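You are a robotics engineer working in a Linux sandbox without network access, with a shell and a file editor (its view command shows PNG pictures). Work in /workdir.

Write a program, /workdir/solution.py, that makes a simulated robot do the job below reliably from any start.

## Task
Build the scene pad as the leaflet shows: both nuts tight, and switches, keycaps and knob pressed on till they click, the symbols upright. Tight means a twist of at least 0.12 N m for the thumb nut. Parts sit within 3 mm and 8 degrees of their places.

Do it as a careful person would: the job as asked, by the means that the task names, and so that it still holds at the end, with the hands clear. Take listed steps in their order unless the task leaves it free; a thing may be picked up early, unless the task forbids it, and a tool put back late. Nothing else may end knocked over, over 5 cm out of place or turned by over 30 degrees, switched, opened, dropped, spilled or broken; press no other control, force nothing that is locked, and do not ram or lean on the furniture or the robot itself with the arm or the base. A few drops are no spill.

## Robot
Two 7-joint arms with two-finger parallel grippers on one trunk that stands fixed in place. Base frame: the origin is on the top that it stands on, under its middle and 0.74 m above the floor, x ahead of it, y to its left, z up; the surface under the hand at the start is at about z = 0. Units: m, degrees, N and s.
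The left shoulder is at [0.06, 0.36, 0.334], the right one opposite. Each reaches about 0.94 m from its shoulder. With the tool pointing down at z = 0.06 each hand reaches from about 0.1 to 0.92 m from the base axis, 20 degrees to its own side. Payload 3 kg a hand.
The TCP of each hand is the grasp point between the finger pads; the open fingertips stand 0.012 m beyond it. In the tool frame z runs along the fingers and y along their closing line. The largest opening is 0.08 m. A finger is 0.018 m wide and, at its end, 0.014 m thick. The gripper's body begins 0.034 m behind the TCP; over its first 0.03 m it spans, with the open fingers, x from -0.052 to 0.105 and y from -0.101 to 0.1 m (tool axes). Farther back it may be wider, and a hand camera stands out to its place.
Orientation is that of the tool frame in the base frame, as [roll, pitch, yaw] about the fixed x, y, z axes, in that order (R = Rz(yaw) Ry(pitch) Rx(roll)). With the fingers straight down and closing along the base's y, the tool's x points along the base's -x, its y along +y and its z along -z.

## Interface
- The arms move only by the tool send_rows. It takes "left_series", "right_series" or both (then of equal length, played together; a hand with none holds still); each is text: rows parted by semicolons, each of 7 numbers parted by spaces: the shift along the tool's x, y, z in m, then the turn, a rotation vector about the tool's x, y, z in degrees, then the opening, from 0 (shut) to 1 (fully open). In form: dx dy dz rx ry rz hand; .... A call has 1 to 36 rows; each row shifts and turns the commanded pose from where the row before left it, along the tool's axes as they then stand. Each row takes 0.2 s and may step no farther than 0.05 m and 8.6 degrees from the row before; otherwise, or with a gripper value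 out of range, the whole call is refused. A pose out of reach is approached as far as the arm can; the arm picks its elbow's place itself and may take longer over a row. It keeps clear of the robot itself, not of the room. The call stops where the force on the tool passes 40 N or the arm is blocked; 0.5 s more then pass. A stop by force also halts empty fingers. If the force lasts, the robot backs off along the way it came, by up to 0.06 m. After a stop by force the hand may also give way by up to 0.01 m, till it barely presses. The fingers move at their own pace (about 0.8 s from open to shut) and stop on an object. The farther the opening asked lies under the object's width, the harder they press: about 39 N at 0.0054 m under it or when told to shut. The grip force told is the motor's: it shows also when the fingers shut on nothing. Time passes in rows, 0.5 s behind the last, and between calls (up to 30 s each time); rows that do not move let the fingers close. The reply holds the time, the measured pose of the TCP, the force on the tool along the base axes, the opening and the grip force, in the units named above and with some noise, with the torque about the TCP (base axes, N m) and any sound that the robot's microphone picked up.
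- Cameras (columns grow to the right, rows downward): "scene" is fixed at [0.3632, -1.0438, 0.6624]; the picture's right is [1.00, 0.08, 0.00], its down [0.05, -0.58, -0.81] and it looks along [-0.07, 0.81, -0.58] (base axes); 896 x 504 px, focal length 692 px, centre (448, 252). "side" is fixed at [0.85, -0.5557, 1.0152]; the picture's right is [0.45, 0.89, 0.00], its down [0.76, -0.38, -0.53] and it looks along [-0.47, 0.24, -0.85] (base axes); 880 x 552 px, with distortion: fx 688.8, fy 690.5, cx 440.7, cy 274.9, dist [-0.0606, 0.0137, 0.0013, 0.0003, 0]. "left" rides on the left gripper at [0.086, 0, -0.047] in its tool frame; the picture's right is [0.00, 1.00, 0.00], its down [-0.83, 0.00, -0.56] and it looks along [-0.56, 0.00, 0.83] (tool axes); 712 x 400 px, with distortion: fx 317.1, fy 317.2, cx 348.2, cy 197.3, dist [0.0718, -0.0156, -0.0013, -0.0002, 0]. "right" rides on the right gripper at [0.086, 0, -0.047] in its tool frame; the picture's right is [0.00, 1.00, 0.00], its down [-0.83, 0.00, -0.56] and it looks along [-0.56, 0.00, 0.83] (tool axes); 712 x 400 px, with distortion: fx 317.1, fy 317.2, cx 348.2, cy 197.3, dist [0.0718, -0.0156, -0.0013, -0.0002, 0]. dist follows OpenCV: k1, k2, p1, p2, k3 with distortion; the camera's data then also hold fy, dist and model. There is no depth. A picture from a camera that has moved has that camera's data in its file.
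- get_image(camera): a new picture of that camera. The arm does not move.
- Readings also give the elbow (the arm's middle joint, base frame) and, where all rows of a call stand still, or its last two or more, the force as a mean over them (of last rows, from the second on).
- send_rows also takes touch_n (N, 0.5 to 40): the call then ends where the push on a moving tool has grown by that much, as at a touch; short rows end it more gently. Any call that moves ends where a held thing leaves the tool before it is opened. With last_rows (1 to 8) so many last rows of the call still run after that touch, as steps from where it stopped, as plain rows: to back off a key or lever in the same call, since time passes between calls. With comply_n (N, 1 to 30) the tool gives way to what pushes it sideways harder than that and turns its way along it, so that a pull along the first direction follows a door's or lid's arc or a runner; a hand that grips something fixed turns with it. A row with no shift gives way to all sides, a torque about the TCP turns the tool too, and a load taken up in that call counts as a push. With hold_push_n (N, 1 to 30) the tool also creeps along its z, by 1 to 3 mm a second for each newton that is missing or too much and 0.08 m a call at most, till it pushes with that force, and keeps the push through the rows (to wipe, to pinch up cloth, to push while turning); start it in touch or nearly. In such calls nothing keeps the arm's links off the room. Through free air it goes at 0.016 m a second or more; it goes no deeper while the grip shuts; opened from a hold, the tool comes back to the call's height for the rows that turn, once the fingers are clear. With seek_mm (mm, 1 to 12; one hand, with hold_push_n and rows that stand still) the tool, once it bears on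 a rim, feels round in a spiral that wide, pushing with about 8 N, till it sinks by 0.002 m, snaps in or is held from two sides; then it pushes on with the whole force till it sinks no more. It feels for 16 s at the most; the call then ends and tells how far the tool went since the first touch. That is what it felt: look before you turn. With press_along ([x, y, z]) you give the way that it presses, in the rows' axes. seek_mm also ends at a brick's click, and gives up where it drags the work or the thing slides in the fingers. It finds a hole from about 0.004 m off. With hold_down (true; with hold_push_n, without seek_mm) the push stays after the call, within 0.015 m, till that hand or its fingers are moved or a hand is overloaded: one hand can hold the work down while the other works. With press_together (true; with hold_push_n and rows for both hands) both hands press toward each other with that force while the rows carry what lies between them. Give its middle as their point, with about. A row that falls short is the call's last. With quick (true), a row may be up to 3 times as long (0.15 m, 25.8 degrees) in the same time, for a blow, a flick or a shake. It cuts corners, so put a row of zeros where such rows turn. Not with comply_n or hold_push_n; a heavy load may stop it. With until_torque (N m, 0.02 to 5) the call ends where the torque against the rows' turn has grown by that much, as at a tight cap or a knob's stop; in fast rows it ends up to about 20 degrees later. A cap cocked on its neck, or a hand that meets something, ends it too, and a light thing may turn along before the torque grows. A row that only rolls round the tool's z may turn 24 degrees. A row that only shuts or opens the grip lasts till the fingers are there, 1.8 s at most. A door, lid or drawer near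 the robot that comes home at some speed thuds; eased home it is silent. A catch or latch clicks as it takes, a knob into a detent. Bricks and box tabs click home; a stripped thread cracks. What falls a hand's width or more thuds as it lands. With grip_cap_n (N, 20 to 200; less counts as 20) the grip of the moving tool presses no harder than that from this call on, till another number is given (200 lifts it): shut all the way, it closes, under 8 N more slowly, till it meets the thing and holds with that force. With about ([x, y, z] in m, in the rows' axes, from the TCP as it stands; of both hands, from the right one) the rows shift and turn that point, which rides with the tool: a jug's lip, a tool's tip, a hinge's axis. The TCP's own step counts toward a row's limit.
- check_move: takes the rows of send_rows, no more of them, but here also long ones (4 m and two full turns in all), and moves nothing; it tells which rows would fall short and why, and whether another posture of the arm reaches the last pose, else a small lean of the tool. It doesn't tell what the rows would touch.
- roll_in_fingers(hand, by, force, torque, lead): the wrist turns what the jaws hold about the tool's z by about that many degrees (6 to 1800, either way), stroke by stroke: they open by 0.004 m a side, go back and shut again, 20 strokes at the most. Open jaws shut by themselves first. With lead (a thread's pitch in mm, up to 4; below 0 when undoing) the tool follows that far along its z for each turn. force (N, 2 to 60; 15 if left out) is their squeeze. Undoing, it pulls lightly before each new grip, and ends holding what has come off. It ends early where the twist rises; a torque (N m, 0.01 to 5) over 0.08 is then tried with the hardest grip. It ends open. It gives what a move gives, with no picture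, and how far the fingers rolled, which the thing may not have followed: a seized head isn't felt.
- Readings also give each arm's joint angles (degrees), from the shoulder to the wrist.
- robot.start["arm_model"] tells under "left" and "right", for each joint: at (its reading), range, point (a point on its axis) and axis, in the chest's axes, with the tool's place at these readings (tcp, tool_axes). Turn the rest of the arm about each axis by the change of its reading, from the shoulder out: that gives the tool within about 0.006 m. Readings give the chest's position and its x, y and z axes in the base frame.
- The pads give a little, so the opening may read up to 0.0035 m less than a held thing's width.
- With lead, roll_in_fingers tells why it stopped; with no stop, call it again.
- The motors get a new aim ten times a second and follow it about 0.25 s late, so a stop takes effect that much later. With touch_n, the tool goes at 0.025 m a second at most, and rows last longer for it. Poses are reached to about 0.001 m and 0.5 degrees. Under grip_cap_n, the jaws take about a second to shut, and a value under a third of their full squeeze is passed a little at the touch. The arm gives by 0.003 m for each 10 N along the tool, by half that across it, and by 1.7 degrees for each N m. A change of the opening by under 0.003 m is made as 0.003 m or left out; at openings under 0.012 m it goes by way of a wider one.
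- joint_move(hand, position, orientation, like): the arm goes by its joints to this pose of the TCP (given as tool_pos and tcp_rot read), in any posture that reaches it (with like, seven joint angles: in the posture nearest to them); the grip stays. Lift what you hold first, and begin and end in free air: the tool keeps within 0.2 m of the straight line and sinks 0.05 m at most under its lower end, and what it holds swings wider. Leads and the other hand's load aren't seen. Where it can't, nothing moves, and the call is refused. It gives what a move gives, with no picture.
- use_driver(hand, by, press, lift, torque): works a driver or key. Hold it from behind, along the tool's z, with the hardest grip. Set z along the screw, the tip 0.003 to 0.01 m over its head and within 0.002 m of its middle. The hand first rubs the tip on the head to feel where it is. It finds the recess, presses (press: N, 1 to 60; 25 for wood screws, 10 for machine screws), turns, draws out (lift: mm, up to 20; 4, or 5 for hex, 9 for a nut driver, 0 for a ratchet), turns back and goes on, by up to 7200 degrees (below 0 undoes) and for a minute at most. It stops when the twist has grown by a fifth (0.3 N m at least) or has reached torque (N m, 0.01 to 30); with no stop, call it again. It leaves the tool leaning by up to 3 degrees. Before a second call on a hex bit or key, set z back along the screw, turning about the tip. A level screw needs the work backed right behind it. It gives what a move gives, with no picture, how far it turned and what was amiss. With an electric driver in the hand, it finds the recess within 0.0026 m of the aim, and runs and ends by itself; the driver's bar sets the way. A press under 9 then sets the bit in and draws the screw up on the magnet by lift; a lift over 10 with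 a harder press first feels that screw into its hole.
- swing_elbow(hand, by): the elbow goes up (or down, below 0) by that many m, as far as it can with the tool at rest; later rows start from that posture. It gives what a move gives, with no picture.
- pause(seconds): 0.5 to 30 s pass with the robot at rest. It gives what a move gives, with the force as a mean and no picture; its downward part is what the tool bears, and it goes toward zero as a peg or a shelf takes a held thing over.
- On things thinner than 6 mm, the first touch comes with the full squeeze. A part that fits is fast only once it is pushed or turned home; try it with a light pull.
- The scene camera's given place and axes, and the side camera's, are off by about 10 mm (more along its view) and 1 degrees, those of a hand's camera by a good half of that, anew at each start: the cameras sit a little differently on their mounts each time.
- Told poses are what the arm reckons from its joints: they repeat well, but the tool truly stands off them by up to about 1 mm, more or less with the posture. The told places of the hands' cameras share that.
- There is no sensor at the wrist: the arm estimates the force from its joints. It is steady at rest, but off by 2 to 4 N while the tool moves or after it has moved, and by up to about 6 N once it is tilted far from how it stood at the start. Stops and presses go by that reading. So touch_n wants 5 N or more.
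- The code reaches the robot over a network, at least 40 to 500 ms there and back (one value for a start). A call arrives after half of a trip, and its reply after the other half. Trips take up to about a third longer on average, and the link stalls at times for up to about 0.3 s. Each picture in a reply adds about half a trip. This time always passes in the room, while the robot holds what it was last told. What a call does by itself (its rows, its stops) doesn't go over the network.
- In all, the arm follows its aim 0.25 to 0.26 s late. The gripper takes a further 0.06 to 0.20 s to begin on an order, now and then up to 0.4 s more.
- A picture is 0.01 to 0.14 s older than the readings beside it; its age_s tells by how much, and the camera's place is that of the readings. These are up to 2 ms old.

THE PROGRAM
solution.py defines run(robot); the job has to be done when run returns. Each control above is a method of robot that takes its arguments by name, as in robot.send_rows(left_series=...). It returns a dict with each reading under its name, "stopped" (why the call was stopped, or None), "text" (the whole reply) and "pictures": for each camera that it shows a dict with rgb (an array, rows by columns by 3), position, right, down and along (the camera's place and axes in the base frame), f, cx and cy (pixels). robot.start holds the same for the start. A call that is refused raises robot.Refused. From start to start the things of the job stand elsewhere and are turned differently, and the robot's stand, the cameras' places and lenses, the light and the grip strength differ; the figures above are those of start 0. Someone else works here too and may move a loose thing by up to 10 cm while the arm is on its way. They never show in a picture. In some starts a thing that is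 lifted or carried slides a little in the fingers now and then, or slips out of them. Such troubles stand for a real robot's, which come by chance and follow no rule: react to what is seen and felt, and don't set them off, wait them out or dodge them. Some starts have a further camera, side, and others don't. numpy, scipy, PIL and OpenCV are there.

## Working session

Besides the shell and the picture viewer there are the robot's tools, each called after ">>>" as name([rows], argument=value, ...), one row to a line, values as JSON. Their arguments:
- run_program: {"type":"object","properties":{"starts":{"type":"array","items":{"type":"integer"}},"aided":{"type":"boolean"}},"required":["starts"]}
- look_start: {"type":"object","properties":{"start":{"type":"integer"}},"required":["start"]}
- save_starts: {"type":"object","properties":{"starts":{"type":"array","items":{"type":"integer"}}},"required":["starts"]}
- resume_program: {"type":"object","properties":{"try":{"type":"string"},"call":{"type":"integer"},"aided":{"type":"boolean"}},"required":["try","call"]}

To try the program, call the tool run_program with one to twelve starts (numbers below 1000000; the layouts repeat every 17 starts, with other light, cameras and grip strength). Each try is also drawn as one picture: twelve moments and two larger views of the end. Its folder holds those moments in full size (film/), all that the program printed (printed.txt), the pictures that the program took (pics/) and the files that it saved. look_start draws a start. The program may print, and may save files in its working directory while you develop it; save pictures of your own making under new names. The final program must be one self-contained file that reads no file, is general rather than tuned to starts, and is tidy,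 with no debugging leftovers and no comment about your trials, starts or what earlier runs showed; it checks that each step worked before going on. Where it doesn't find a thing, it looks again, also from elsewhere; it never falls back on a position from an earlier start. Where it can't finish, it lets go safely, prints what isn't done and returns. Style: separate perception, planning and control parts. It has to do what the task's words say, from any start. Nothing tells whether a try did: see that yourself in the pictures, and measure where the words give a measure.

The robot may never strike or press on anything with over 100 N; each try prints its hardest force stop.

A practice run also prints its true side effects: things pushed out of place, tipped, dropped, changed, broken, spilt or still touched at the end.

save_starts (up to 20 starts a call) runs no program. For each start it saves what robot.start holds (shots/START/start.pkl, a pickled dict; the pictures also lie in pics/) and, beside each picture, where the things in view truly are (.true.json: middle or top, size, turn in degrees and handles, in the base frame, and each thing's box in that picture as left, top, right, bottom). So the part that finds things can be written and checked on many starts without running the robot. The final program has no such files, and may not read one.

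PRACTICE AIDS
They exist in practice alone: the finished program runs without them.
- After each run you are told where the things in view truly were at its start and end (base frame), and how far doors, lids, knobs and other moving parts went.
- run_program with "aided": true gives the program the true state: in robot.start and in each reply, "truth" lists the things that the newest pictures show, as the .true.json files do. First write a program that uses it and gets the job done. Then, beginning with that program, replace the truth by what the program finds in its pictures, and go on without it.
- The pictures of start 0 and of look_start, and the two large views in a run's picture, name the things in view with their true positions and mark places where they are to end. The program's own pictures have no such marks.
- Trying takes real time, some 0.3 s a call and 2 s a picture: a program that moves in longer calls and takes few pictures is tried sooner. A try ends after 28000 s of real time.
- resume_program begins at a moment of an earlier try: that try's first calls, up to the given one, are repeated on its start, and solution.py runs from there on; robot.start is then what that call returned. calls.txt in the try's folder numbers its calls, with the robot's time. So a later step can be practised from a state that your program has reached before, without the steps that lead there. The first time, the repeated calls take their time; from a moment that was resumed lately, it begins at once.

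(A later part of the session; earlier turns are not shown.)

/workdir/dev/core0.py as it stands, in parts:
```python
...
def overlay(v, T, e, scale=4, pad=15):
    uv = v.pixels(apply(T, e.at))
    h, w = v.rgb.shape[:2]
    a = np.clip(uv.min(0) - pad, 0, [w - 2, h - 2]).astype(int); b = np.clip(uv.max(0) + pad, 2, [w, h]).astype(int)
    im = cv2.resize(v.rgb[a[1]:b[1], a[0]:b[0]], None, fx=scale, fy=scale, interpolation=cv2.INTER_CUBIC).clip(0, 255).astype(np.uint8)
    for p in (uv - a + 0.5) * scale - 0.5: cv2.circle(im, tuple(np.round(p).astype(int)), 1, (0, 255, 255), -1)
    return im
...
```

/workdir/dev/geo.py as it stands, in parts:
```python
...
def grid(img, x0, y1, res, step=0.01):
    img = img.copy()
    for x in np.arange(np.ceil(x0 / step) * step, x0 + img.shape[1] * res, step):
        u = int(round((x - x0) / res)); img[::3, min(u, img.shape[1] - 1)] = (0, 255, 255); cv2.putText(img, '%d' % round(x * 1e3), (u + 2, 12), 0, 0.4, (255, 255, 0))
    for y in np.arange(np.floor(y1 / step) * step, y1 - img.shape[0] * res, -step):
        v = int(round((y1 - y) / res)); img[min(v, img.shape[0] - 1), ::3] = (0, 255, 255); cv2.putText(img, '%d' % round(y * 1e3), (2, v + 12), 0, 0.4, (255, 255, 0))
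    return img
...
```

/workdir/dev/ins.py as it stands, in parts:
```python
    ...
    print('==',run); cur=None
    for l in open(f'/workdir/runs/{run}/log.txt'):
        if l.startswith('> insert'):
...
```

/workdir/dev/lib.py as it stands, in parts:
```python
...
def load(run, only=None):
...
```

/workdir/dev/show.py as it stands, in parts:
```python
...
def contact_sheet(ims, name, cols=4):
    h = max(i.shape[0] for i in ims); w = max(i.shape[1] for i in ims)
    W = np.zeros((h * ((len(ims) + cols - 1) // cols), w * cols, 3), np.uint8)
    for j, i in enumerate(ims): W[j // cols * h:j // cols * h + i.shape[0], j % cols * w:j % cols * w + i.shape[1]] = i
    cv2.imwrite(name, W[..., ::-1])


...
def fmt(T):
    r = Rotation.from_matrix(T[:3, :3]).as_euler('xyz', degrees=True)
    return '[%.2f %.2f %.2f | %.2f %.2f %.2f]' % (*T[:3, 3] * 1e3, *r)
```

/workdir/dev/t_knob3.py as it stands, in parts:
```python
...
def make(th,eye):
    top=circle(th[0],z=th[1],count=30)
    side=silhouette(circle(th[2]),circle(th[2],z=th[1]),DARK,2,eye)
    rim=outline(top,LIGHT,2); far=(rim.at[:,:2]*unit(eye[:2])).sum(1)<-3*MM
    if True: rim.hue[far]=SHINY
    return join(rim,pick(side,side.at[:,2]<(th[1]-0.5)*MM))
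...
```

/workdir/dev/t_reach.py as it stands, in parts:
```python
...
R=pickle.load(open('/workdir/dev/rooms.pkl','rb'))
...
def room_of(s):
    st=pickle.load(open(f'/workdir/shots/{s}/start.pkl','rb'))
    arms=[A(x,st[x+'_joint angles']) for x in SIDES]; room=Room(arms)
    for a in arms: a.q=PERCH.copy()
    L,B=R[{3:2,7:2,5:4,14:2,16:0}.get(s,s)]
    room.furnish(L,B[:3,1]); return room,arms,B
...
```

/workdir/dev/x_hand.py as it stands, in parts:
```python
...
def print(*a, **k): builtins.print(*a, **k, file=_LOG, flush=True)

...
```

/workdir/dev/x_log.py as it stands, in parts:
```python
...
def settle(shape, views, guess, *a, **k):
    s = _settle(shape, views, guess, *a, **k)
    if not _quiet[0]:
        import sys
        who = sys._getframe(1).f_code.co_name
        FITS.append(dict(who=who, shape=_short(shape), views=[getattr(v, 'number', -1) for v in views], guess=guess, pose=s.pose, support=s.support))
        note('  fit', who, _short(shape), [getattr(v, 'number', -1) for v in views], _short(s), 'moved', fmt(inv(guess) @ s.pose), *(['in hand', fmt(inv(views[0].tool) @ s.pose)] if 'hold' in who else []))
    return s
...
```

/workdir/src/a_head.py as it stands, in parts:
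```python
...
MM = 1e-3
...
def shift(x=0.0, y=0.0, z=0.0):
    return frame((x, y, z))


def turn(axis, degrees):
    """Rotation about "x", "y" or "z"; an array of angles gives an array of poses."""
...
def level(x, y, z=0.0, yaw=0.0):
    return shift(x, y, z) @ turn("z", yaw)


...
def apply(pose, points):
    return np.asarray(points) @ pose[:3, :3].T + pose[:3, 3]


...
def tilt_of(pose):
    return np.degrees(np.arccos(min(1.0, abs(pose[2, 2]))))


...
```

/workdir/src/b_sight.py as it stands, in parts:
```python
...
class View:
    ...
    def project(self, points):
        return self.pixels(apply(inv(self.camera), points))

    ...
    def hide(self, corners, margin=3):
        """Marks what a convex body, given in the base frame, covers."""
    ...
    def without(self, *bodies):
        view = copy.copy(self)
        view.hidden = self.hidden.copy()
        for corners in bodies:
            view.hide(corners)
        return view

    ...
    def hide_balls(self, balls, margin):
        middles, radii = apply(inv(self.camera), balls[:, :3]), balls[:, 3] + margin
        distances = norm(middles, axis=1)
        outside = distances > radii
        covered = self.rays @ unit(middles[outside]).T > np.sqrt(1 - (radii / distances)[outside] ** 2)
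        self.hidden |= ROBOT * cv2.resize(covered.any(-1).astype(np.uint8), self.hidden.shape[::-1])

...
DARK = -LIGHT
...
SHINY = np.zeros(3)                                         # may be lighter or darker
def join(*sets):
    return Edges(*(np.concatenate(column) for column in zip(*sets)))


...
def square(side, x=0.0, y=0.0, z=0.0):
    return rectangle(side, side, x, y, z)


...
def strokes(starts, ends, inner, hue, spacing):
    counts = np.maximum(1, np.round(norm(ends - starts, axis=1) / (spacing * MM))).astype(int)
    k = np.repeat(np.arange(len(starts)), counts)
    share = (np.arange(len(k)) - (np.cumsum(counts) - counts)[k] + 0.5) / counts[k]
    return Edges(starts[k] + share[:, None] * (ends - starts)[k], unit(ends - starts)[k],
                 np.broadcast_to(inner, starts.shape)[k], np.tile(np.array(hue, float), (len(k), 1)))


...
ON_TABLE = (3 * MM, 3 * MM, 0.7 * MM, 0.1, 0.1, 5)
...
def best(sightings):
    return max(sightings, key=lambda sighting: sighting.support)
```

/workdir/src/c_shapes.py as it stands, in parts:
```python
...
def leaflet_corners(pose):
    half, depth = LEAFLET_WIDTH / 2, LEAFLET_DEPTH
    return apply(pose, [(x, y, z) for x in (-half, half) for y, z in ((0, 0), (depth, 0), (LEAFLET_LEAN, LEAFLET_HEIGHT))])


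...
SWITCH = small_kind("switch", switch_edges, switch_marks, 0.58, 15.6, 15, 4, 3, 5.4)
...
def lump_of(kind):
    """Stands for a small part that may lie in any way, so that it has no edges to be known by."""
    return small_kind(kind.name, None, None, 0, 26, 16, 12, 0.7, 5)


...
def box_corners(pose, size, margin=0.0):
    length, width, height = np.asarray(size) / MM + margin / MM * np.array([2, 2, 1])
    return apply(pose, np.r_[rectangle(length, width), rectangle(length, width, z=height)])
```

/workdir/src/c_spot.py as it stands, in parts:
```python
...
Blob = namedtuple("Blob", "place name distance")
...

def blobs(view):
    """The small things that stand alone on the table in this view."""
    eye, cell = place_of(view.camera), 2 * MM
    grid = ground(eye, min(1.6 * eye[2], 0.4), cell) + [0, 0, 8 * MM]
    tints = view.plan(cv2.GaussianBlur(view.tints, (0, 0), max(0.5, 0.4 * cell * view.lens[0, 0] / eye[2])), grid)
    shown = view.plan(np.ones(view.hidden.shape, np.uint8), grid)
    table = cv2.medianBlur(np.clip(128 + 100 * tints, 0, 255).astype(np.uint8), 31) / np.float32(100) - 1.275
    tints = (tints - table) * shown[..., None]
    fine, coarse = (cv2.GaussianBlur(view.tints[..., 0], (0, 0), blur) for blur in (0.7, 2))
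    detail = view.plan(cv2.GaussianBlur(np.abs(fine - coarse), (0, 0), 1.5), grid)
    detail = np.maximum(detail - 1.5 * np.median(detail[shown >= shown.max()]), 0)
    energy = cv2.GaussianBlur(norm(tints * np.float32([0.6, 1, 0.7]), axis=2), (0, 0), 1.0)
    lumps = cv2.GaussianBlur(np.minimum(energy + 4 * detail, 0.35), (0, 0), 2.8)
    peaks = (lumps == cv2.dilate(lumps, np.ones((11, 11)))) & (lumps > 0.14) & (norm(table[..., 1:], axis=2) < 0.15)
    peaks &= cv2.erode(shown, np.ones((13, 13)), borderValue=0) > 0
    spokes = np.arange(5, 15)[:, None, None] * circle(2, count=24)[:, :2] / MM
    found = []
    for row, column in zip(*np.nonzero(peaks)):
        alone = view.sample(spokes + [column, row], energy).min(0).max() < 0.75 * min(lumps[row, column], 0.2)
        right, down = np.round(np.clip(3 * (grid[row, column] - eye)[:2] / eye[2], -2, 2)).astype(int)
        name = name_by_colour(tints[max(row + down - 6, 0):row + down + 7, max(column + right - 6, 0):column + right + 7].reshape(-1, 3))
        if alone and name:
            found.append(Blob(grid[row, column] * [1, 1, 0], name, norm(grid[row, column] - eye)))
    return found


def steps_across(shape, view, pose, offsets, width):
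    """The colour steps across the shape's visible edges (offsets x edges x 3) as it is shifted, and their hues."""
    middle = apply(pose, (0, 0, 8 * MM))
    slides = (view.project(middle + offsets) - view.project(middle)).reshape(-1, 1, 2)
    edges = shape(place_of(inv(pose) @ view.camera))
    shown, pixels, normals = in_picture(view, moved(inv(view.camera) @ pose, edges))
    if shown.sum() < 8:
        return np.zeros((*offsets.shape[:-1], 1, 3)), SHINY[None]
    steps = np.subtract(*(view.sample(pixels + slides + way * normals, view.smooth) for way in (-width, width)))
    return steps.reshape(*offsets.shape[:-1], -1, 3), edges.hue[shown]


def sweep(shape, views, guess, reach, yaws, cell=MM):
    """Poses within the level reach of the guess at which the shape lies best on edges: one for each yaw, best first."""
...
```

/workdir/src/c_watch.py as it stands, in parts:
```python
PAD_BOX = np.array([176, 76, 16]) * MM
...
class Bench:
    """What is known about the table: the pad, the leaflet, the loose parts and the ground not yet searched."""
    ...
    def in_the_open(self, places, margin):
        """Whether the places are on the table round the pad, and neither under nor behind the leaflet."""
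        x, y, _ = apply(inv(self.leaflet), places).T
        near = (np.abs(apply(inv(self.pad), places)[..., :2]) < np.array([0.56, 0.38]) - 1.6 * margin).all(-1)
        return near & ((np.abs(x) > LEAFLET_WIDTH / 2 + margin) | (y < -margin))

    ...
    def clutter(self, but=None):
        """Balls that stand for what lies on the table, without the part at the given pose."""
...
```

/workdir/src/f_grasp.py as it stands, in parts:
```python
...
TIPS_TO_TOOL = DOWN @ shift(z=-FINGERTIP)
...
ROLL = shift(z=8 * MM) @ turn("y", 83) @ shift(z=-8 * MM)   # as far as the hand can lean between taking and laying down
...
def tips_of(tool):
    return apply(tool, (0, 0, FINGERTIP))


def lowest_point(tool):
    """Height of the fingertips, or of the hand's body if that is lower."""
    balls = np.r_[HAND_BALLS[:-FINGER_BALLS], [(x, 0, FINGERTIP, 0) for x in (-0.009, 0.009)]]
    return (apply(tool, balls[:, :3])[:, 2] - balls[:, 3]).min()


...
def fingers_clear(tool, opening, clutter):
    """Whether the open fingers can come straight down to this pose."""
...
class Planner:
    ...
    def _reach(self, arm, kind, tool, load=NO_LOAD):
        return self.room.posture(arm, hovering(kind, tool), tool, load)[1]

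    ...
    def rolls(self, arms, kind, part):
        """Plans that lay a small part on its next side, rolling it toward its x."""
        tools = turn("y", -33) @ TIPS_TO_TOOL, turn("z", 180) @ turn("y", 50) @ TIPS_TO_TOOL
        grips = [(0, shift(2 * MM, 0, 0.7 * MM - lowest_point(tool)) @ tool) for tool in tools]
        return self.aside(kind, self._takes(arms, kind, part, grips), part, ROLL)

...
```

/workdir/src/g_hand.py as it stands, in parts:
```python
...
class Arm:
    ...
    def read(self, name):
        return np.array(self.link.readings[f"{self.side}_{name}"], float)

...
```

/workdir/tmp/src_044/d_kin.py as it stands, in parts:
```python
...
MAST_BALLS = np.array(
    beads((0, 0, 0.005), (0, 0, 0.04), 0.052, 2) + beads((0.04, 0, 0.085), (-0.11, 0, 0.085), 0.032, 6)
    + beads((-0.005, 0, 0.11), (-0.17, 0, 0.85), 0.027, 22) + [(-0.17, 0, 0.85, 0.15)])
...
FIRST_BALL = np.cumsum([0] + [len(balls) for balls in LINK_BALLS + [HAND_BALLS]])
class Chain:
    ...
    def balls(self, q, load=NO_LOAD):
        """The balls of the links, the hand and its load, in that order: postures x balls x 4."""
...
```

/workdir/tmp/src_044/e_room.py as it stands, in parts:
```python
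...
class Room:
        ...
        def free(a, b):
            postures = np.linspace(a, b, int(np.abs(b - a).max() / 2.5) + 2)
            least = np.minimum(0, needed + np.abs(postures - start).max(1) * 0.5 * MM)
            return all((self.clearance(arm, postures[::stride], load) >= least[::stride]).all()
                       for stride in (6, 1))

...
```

View /workdir/tmp/v.png

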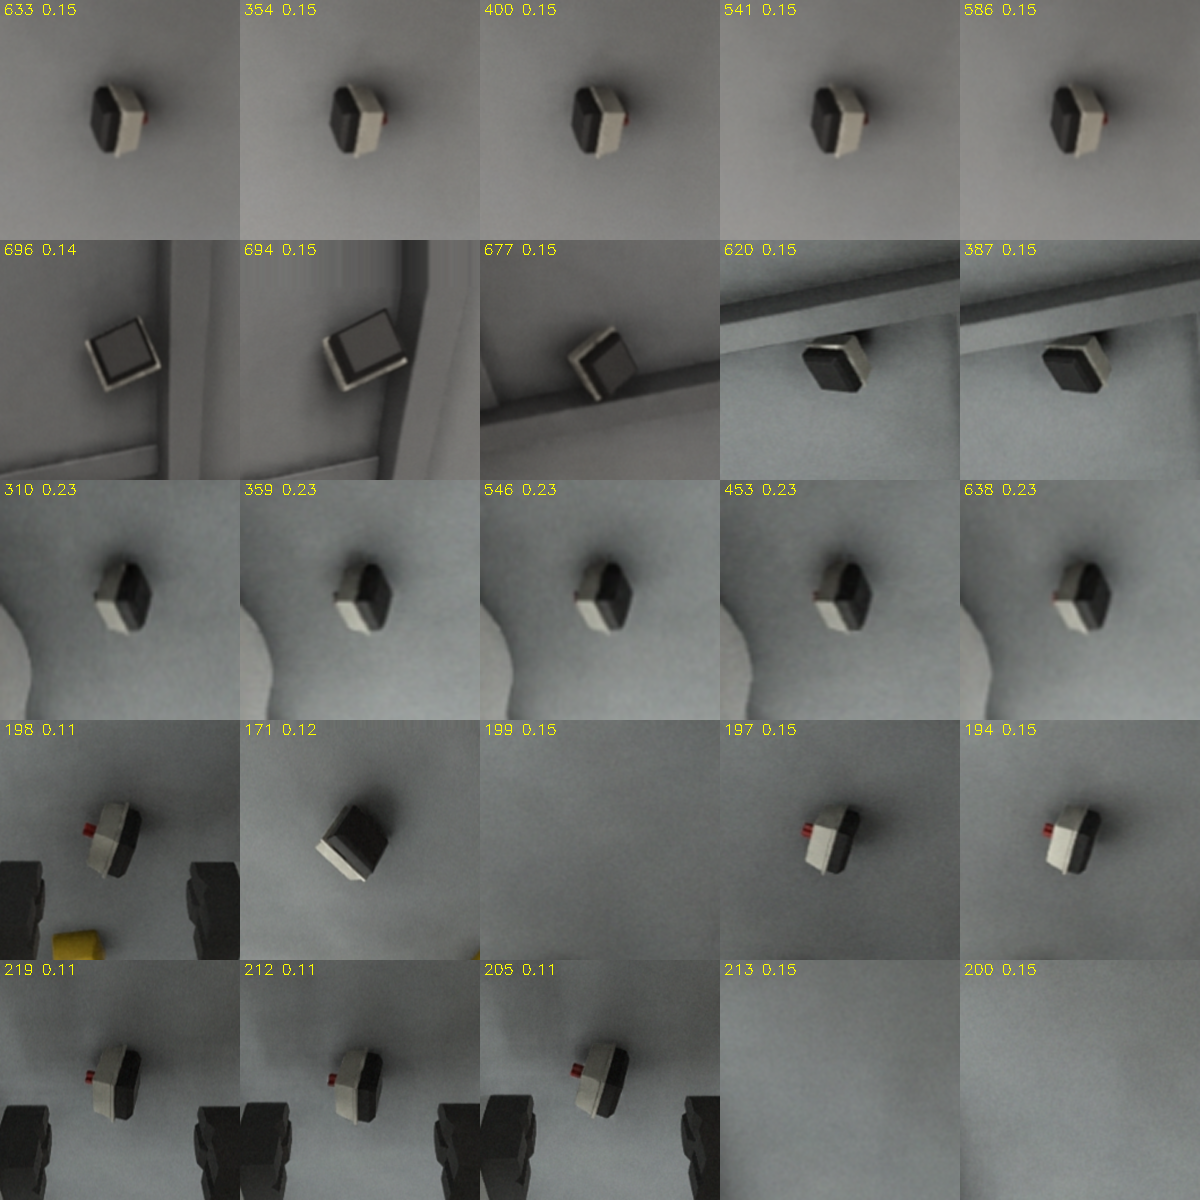

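```bash
cd /workdir && cat > dev/t_roll.py <<'EOF'
exec(open('/workdir/dev/lib.py').read())
for x in (-4,-2,0,2,4):
  for tool in (turn("y", -33) @ TIPS_TO_TOOL, turn("z", 180) @ turn("y", 50) @ TIPS_TO_TOOL):
    g = shift(x*MM, 0, 0.7 * MM - lowest_point(tool)) @ tool
    e = ROLL @ g
    print(x, 'tilt', round(tilt_of(g)), 'tips', tips_of(g)*1e3, '-> tilt', round(tilt_of(e)), 'tips', tips_of(e)*1e3, 'lowest %.1f' % (lowest_point(e)*1e3), 'centre in tool', apply(inv(g), (0,0,0.008))*1e3)
EOF
python dev/t_roll.py; sed -n 1,40p src/d_kin.py | grep -n -A12 "HAND_BALLS"
```

```text
-4 tilt 33 tips [-4.     0.     5.602] -> tilt 50 tips [-2.868  0.    11.678] lowest 4.8 centre in tool [-4.661  0.    12.567]
-4 tilt 50 tips [-4.     0.     7.594] -> tilt 33 tips [-0.89   0.    11.921] lowest 7.0 centre in tool [ 2.882 -0.    15.203]
-2 tilt 33 tips [-2.     0.     5.602] -> tilt 50 tips [-2.624  0.     9.693] lowest 2.8 centre in tool [-2.984  0.    11.478]
-2 tilt 50 tips [-2.     0.     7.594] -> tilt 33 tips [-0.646  0.     9.936] lowest 5.0 centre in tool [ 1.596 -0.    13.671]
0 tilt 33 tips [0.    0.    5.602] -> tilt 50 tips [-2.38   0.     7.708] lowest 0.8 centre in tool [-1.306  0.    10.389]
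0 tilt 50 tips [0.    0.    7.594] -> tilt 33 tips [-0.403  0.     7.951] lowest 3.0 centre in tool [ 0.311 -0.    12.139]
2 tilt 33 tips [2.    0.    5.602] -> tilt 50 tips [-2.137  0.     5.723] lowest -1.2 centre in tool [0.371 0.    9.299]
2 tilt 50 tips [2.    0.    7.594] -> tilt 33 tips [-0.159  0.     5.965] lowest 1.1 centre in tool [-0.975  0.    10.607]
4 tilt 33 tips [4.    0.    5.602] -> tilt 50 tips [-1.893  0.     3.738] lowest -3.2 centre in tool [2.049 0.    8.21 ]
4 tilt 50 tips [4.    0.    7.594] -> tilt 33 tips [0.085 0.    3.98 ] lowest -0.9 centre in tool [-2.26   0.     9.075]
26:HAND_BALLS = np.array(
27-    beads((0, -0.08, -0.055), (0, 0.08, -0.055), 0.025, 7) + beads((0, -0.075, -0.08), (0, 0.075, -0.08), 0.028, 6)
28-    + beads((0, -0.075, -0.125), (0, 0.075, -0.125), 0.022, 2) + beads((0, 0, -0.115), (0, 0, -0.15), 0.045, 2)
29-    + beads((-0.046, -0.012, -0.051), (-0.046, 0.012, -0.051), 0.008, 2) + [(-0.034, 0, -0.066, 0.019)]
30-    + beads((0.094, -0.009, -0.062), (0.094, 0.009, -0.062), 0.012, 2) + [(0.06, 0, -0.08, 0.012), (0.09, 0, -0.072, 0.015)]
31-    + beads((0, -0.025, -0.022), (0, 0.025, -0.022), 0.014, 3) + beads((0, -0.018, 0), (0, 0.018, 0), 0.012, 3))
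32-FINGER_BALLS = 6                                            # the last of the hand's
33-FOOT_BALLS = np.array(
34-    beads((0, 0, 0.005), (0, 0, 0.089), 0.0688, 4) + [(0, 0, 0.134, 0.0665)] + beads((-0.054, 0, 0.081), (-0.069, 0, 0.049), 0.064, 2)
35-    + beads((-0.003, -0.0685, 0), (-0.135, -0.046, 0), 0.0143, 8) + beads((-0.003, 0.0685, 0), (-0.135, 0.046, 0), 0.0143, 8)
36-) + [*SHOULDER[:2], 0, 0]
37-MAST_BALLS = np.array(
38-    beads((0, 0, 0.005), (0, 0, 0.04), 0.052, 2) + beads((0.04, 0, 0.085), (-0.11, 0, 0.085), 0.032, 6)
```

```bash
cd /workdir && cat dev/t_blob.py | head -30; cat dev/t_plan.py; grep -n "rolls" runs/045_start30/log.txt | head -2; grep -h "track_pad" runs/045_start30/log.txt | tail -1 | cut -c1-150
```

```text
exec(open('/workdir/dev/t_spot.py').read().split("if __name__=='__main__':\n  ims")[0])
R=pickle.load(open('/workdir/dev/rooms.pkl','rb'))
rows=[]; 
def box(pose,l,w,h): return apply(pose,np.r_[rectangle(l,w),rectangle(l,w,z=h)])
for s in R:
    V=load(f'023_start{s}'); L,B=R[s]; T=truth(s)
    small=[t for t in T if t['size'][0]<0.03]
    for k,v in enumerate(V[2:]):
        mask(v); v.hide(leaflet_corners(L),12)
        v.hide(box(B,190,90,16),4)
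        for t in T:
            if t['name'] in('scene pad board','switch plate'): v.hide(box(level(*t['centre'][:2],0,t['yaw']),170,68,20),4)
        t0=time.time(); F=blobs(v); dt=time.time()-t0
        P=np.array([t['centre'] for t in small]); vis=v.shows(v.project(P),12)&(norm(P-place_of(v.camera),axis=1)<0.55)&(apply(inv(v.camera),P)[:,2]>0)
        got=set()
        for f in F:
            d=norm(P[:,:2]-f[0][:2],axis=1); j=d.argmin(); name=small[j]['name'].split()[0] if d[j]<0.025 else '?'
            if name!='?': got.add(j)
            uv=v.project(f[0]+[0,0,0.008]); crop=cv2.getRectSubPix(v.rgb.astype(np.uint8),(32,32),tuple(map(float,uv)))
            rows.append((name,s,k,f,crop))
        miss=[small[j]['name'] for j in np.nonzero(vis)[0] if j not in got]
        if miss: print(s,k,'missed',miss,'%.2fs'%dt)
pickle.dump(rows,open('/workdir/tmp/blobs.pkl','wb'))
from collections import Counter; print(Counter(r[0] for r in rows))
ims=[]
for n in sorted(set(r[0] for r in rows)):
    ims+= [cv2.resize(r[4],(48,48)) for r in rows if r[0]==n][:64]
    while len(ims)%32: ims.append(np.zeros((48,48,3),np.uint8))
contact_sheet(ims,'/workdir/tmp/a.png',32)
exec(open('/workdir/dev/t_reach.py').read().split("if __name__=='__main__':\n  for")[0])
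def kind_of(name):
    w=name.split()
    return {'thumb':NUT,'key':SWITCH,'volume':KNOB}.get(w[0]) or CAPS.get(w[0])
for s in map(int,sys.argv[1:]):
    room,arms,B=room_of(s); L=R[{3:2,7:2,5:4,14:2,16:0}.get(s,s)][0]
    bench=Bench(L,B); pl=Planner(room,bench); bench.sheets={}
    T=[t for t in truth(s) if t['size'][0]<0.03]
    bench.blobs=[Blob(np.array([*t['centre'][:2],0]),kind_of(t['name']).name,0.2) for t in T]
    out=[]; t0=time.time(); side={'left':0,'right':0}
    order={k.kind.name:i for i,k in reversed(list(enumerate(SEATS)))}
    for t in sorted(T,key=lambda t:(order[kind_of(t['name']).name],norm(np.array(t['centre'][:2])-B[:2,3]))):
        k=kind_of(t['name']); P=level(*t['centre'][:2],0,t['yaw']); seat=SEATS[order[k.name]]
        plans=pl.to_seat(arms,P,seat)
        if not plans or plans[0].cost>EASY:
            p2=pl.out_of_corner(arms,k,P)
            g=p2[0].grip if p2 else None
            out.append('%s(%d,%d) %s->%s'%(k.name,*P[:2,3]*1e3,'%.0f'%plans[0].cost if plans else '-', '%.0f %s t%.0f k%.0f o%.0f'%(p2[0].cost,p2[0].arm.side[0],np.degrees(np.arcsin(g[2,0])),wrap(yaw_of(g),90),1e3*norm(tips_of(g)[:2])) if p2 else 'NONE'))
        else: side[plans[0].arm.side]+=1
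        bench.taken(k,P)
    print(s,len(T),side,'; '.join(out),'%.0fs'%(time.time()-t0),flush=True)
1775:< rolls () 0.1s
1822:< rolls () 0.1s
  fit track_pad built_edges  [609] [277.11 -250.41 0.80 | 0.04 -0.05 -94.29] 0.99/227 moved [-0.06 0.10 0.22 | 0.04 -0.05 -0.05]
```

```bash
cd /workdir && sed -n 1,16p dev/t_reach.py; cat dev/truth.py; cat > dev/t_roll.py <<'EOF'
exec(open('/workdir/dev/t_reach.py').read().split("if __name__=='__main__':\n  for")[0])
room,arms,B=room_of(13); L=R[13][0]; print(fmt(B),fmt(L))
bench=Bench(L,B); pl=Planner(room,bench); bench.sheets={}; bench.unseen=bench.unseen[:0]
lump=lump_of(SWITCH)
for yaw in range(-4,356,45):
    part=level(0.368,-0.157,0,yaw); out=[]
    for tool in (turn("y", -33) @ TIPS_TO_TOOL, turn("z", 180) @ turn("y", 50) @ TIPS_TO_TOOL):
        g=shift(0, 0, 0.7 * MM - lowest_point(tool)) @ tool
        room.clutter=bench.clutter()
        out.append(([round(min(999,pl._reach(a,lump,part@g))) for a in arms], fingers_clear(part@g,0.038,room.clutter)))
    t=time.time(); print(yaw,out,[(round(p.cost),p.arm.side,fmt(p.goal@inv(ROLL))) for p in pl.rolls(arms,lump,part)[:1]],'%.1f'%(time.time()-t))
EOF
python dev/t_roll.py
```

```text
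exec(open('/workdir/dev/lib.py').read())
exec(open('/workdir/dev/truth.py').read().split('if __name__')[0])
R=pickle.load(open('/workdir/dev/rooms.pkl','rb'))
class A:
    def __init__(s,side,q): s.side=side; s.chain=Chain(side,RANGES); s.q=np.array(q,float)
def room_of(s):
    st=pickle.load(open(f'/workdir/shots/{s}/start.pkl','rb'))
    arms=[A(x,st[x+'_joint angles']) for x in SIDES]; room=Room(arms)
    for a in arms: a.q=PERCH.copy()
    L,B=R[{3:2,7:2,5:4,14:2,16:0}.get(s,s)]
    room.furnish(L,B[:3,1]); return room,arms,B
if __name__=='__main__':
  for s in range(17):
    room,arms,B=room_of(s); out=[]
    for t in truth(s):
        if t['size'][0]>0.03: continue
import json,glob,numpy as np
def truth(s):
    out=[]
    for f in sorted(glob.glob(f'/workdir/shots/{s}/pics/*.true.json')):
        for t in json.load(open(f))['things']:
            if not any(o['name']==t['name'] and np.allclose(o['centre'],t['centre'],atol=0.003) for o in out): out.append(t)
    return out
if __name__=='__main__':
    for s in range(17):
        T=truth(s)
        print(s,' | '.join('%s %.3f %.3f z%.0f %d t%d'%(t['name'].split()[-1],*t['centre'][:2],t['centre'][2]*1e3,t['yaw'],t['tilt']) for t in T if t['name'] in('scene pad base','scene pad board','switch plate','leaflet','parts rest')), len(T))
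[277.60 -243.98 4.38 | 0.00 -0.00 -89.37] [514.39 -351.65 0.02 | -0.00 -0.00 -81.97]
-4 [([999, 999], True), ([999, 999], True)] [] 0.1
41 [([999, 999], True), ([999, 999], True)] [] 0.0
86 [([999, 999], True), ([999, 67], True)] [] 0.1
131 [([33, 23], True), ([999, 999], True)] [(54, 'right', '[374.93 -182.90 -0.00 | 0.00 0.00 90.63]')] 0.1
176 [([999, 999], True), ([999, 999], True)] [] 0.0
221 [([19, 17], True), ([999, 999], True)] [(48, 'right', '[374.93 -182.90 -0.00 | 0.00 0.00 90.63]')] 0.1
266 [([35, 18], True), ([45, 17], True)] [(49, 'right', '[374.93 -182.90 -0.00 | 0.00 0.00 90.63]')] 0.3
311 [([999, 999], True), ([999, 999], True)] [] 0.1
```

```bash
cd /workdir && cat > dev/t_lie.py <<'EOF'
exec(open('/workdir/dev/lib.py').read())
def contour(corners, hue, spacing, eye):
    ring = corners[ConvexHull((corners - eye)[:, :2] / (eye[2] - corners[:, 2:])).vertices]
    return strokes(ring, np.roll(ring, -1, 0), corners.mean(0), hue, spacing)
def fallen(tilt, eye):
    lie = shift(z=7.2 * MM) @ turn("y", -tilt) @ shift(z=-7.5 * MM)
    foot, housing = np.r_[square(11.8), square(13.6, z=1.1), square(14, z=4.9)], np.r_[square(15.6, z=5), square(15.6, z=5.8), square(12.7, z=11.4)]
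    return join(contour(apply(lie, foot), DARK, 1.5, eye), contour(apply(lie, housing), SHINY, 1.5, eye))
cases = [((0.1,-0.787),[633,354,400],103),((0.331,-0.012),[696,694,677,620,387],155),((0.159,-0.404),[310,359],103),((0.182,-0.217),[198,171,197,194],103),((0.368,-0.157),[219,212,205],103)]
V = load('045_start30', {n for c in cases for n in c[1]}); ims = []
for xy, ns, tilt in cases:
    for n in ns:
        v = V[n]; res = []
        for t in (tilt - 8, tilt, tilt + 10, tilt + 20):
            shape = partial(fallen, t)
            starts = sweep(shape, [v], level(*xy), 12 * MM, np.arange(0, 360, 10))[:3]
            s = best(settle(shape, [v], p, ON_TABLE, (3, 2, 1.5)) for p in starts); res.append((s.support, t, s))
        _, t, s = max(res, key=lambda r: r[0]); free = settle(partial(fallen, t), [v], s.pose, (3*MM,3*MM,2*MM,10,10,5), (3,2,2,1.5))
        print(n, [(t, round(x, 2)) for x, t, _ in res], fmt(s.pose), 'free', fmt(inv(s.pose) @ free.pose), round(free.support, 2))
        ims.append(cv2.resize(overlay(v, s.pose, partial(fallen, t), 5, 8), (240, 240)))
contact_sheet(ims, '/workdir/tmp/v.png', 6)
EOF
python dev/t_lie.py
```

```text
633 [(95, np.float64(0.42)), (103, np.float64(0.62)), (113, np.float64(0.33)), (123, np.float64(0.28))] [100.51 -787.32 -0.52 | -0.00 0.01 173.53] free [-0.15 0.49 -0.54 | 0.44 0.61 -0.01] 0.64
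354 [(95, np.float64(0.44)), (103, np.float64(0.6)), (113, np.float64(0.34)), (123, np.float64(0.26))] [100.37 -787.68 -0.63 | -0.00 0.01 173.43] free [-0.14 0.31 -0.51 | -0.45 0.80 0.33] 0.66
400 [(95, np.float64(0.43)), (103, np.float64(0.65)), (113, np.float64(0.34)), (123, np.float64(0.31))] [100.76 -787.61 -0.41 | -0.00 0.01 174.05] free [-0.17 0.41 -0.29 | 1.02 0.98 -0.32] 0.67
696 [(147, np.float64(0.61)), (155, np.float64(0.5)), (165, np.float64(0.51)), (175, np.float64(0.52))] [330.45 -11.48 -0.59 | -0.00 0.01 -153.22] free [-1.19 0.42 -2.00 | 3.50 2.64 -1.93] 0.73
694 [(147, np.float64(0.64)), (155, np.float64(0.46)), (165, np.float64(0.37)), (175, np.float64(0.31))] [329.70 -11.37 -1.12 | 0.01 0.01 -153.04] free [-0.60 -0.48 -1.15 | 0.05 1.02 0.35] 0.69
677 [(147, np.float64(0.41)), (155, np.float64(0.42)), (165, np.float64(0.34)), (175, np.float64(0.37))] [330.13 -11.12 0.35 | -0.00 0.00 -149.57] free [-1.01 -0.98 0.89 | -5.36 7.15 1.19] 0.44
620 [(147, np.float64(0.48)), (155, np.float64(0.33)), (165, np.float64(0.32)), (175, np.float64(0.31))] [330.95 -12.83 -0.86 | 0.00 0.01 -150.70] free [-0.02 1.44 -1.84 | -0.20 4.32 -3.03] 0.67
387 [(147, np.float64(0.48)), (155, np.float64(0.34)), (165, np.float64(0.32)), (175, np.float64(0.31))] [330.67 -12.64 -0.36 | -0.00 0.01 -146.77] free [0.07 1.72 -2.04 | -0.25 4.01 -6.23] 0.65
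310 [(95, np.float64(0.47)), (103, np.float64(0.75)), (113, np.float64(0.53)), (123, np.float64(0.41))] [158.93 -403.34 0.02 | 0.00 -0.01 -29.11] free [0.15 0.07 -0.47 | 3.82 -2.07 0.70] 0.77
359 [(95, np.float64(0.51)), (103, np.float64(0.77)), (113, np.float64(0.52)), (123, np.float64(0.41))] [158.55 -403.87 -0.34 | 0.00 -0.00 -27.36] free [-0.09 -0.78 -1.18 | 3.07 -1.97 0.42] 0.74
198 [(95, np.float64(0.34)), (103, np.float64(0.53)), (113, np.float64(0.38)), (123, np.float64(0.25))] [178.84 -216.77 -0.10 | 0.00 0.00 -12.58] free [0.79 -0.17 -0.19 | 1.48 -3.28 3.20] 0.67
171 [(95, np.float64(0.38)), (103, np.float64(0.41)), (113, np.float64(0.49)), (123, np.float64(0.4))] [177.58 -216.82 -0.85 | -0.01 0.00 -6.03] free [-1.25 0.01 -0.30 | -0.18 4.01 -3.41] 0.49
197 [(95, np.float64(0.47)), (103, np.float64(0.76)), (113, np.float64(0.33)), (123, np.float64(0.34))] [178.45 -216.41 -0.11 | -0.00 0.00 -12.96] free [-0.39 0.17 0.72 | -3.28 1.32 -1.77] 0.8
194 [(95, np.float64(0.48)), (103, np.float64(0.77)), (113, np.float64(0.31)), (123, np.float64(0.35))] [178.69 -216.47 -0.15 | -0.00 -0.01 -12.72] free [0.04 -0.12 0.20 | -2.30 -0.36 -0.58] 0.78
219 [(95, np.float64(0.44)), (103, np.float64(0.53)), (113, np.float64(0.28)), (123, np.float64(0.32))] [364.59 -157.23 -0.28 | 0.00 -0.00 -15.78] free [0.03 0.72 -0.12 | 7.94 0.32 2.18] 0.5
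212 [(95, np.float64(0.45)), (103, np.float64(0.58)), (113, np.float64(0.24)), (123, np.float64(0.26))] [366.06 -159.72 -0.27 | -0.00 -0.01 -3.62] free [0.13 -0.00 -0.06 | 0.33 -0.64 0.31] 0.62
205 [(95, np.float64(0.34)), (103, np.float64(0.72)), (113, np.float64(0.38)), (123, np.float64(0.29))] [367.20 -157.20 -0.44 | 0.00 -0.05 -15.04] free [0.35 -0.89 -0.64 | -1.40 -0.82 -0.20] 0.76
```

View /workdir/tmp/v.png

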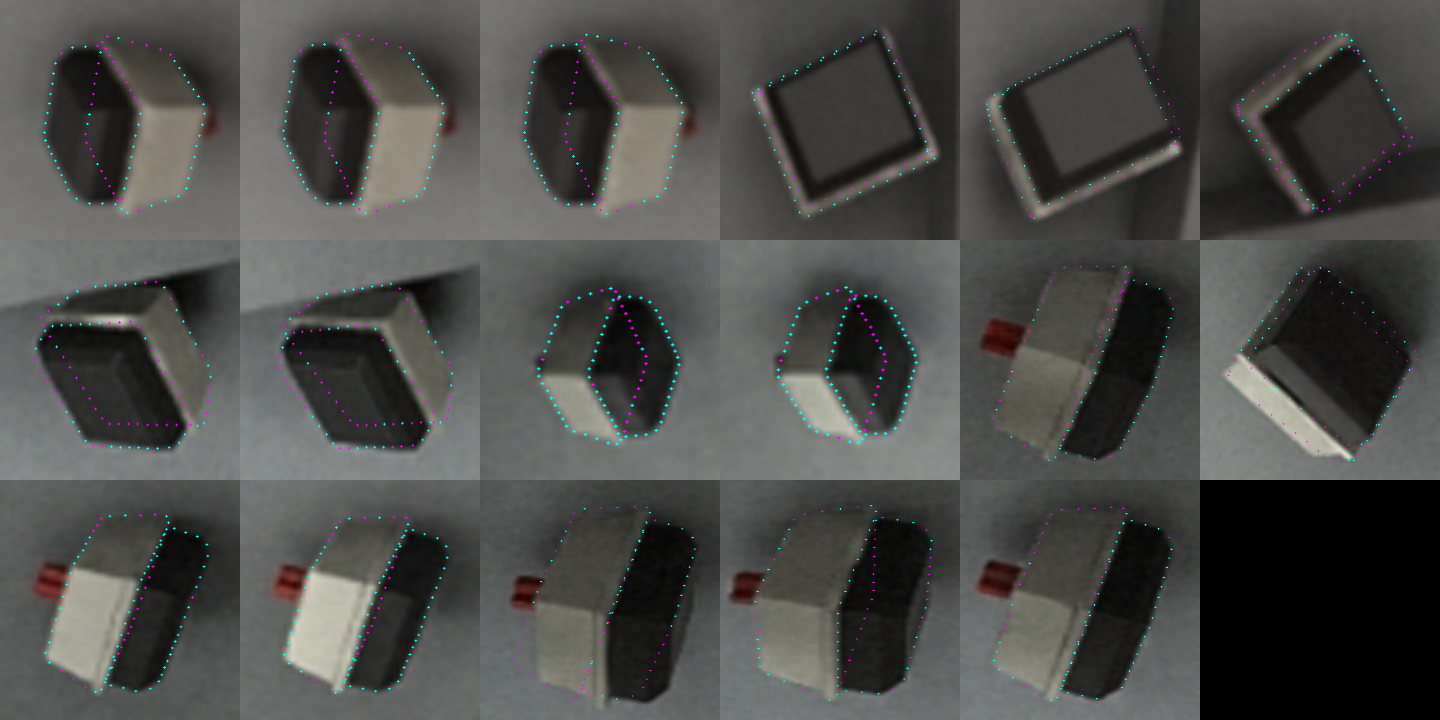

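```bash
cd /workdir && cat > dev/t_blob2.py <<'EOF'
exec(open('/workdir/dev/lib.py').read())
src = open('/workdir/src/c_spot.py').read(); src = src[src.index('def blobs(view)'):src.index('def steps_across')]
src = src.replace('if alone and name:', 'if True:').replace('Blob(grid[row, column] * [1, 1, 0], name, norm(grid[row, column] - eye))', '(grid[row, column], name, alone, norm(grid[row, column] - eye), lumps[row, column])')
exec(src)
run = sys.argv[1]; a, b = int(sys.argv[2]), int(sys.argv[3])
import re
log = open(f'/workdir/runs/{run}/log.txt').read()
P = lambda s: level(*[float(x) * MM for x in s.split()[:2]], 0, float(s.split()[-1]))
L = P(re.findall(r'LEAFLET \[(.*?)\]', log)[-1]); pad = P(re.findall(r'fit track_pad .*?\] \[(.*?)\]', log)[-1])
bench = Bench(L, pad); V = load(run, set(range(a, b))); found = []
for k in range(a, b):
    v = V[k]
    bs = [MAST_BALLS]
    for arm in v.arms: bs += [arm.chain.foot, arm.chain.balls(arm.q)[0][:FIRST_BALL[6]] if arm.side == v.side else arm.chain.balls(arm.q)[0]]
    v.hide_balls(np.concatenate(bs), 2 * MM); v.hide(leaflet_corners(L), 5)
    v = v.without(box_corners(pad, PAD_BOX), box_corners(pad, (0.155, 0.05, 0.04)))
    for f in blobs(v):
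        if bench.in_the_open(f[0], 0):
            uv = v.project(f[0]); r = int(0.025 * 317 / f[3])
            found.append((*f, k, cv2.resize(cv2.getRectSubPix(v.rgb.astype(np.uint8), (2 * r, 2 * r), tuple(map(float, uv))), (100, 100))))
groups = []
for f in sorted(found, key=lambda f: f[3]):
    for g in groups:
        if norm(g[0][0] - f[0]) < 0.018: g.append(f); break
    else: groups.append([f])
ims = []
from collections import Counter
for i, g in enumerate(groups):
    print(i, np.round(g[0][0][:2] * 1e3), dict(Counter((f[1], bool(f[2])) for f in g)), '%.2f' % max(f[4] for f in g))
    im = g[0][-1].copy(); cv2.putText(im, str(i), (2, 12), 0, 0.45, (255, 255, 0)); ims.append(im)
contact_sheet(ims, '/workdir/tmp/v.png', 12)
EOF
python dev/t_blob2.py 045_start30 240 282
```

```text
0 [ 435. -189.] {('stop', True): 13} 0.35
1 [ 317. -106.] {('knob', False): 10} 0.32
2 [ 412. -260.] {('minus', True): 5} 0.33
3 [ 234. -122.] {('play', True): 12} 0.34
4 [  60. -552.] {('knob', True): 4} 0.34
5 [ 393. -522.] {('plus', True): 6} 0.34
6 [ 170. -285.] {('pause', True): 8} 0.34
7 [ 100. -784.] {('stop', True): 4} 0.33
8 [375. -74.] {('knob', True): 4} 0.16
9 [457. -78.] {('knob', False): 6} 0.31
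10 [334.  -4.] {('knob', False): 3, ('stop', True): 1, ('knob', True): 1, ('stop', False): 1} 0.35
11 [410. -86.] {('knob', False): 4} 0.33
12 [ 340. -101.] {('knob', True): 1, ('knob', False): 5} 0.34
13 [387. -91.] {('knob', False): 2, ('stop', False): 1} 0.33
14 [361. -97.] {('knob', False): 1} 0.32
15 [391. -64.] {('knob', False): 1} 0.19
16 [ 399. -326.] {('record', True): 2, ('record', False): 1} 0.34
17 [ 161. -404.] {('stop', True): 5, ('knob', True): 1} 0.33
18 [447.  30.] {('knob', True): 1, ('knob', False): 2} 0.31
19 [379.   2.] {('knob', False): 1, ('stop', False): 1} 0.33
20 [429. -72.] {('knob', False): 2} 0.31
21 [383. -28.] {('knob', False): 1} 0.15
```

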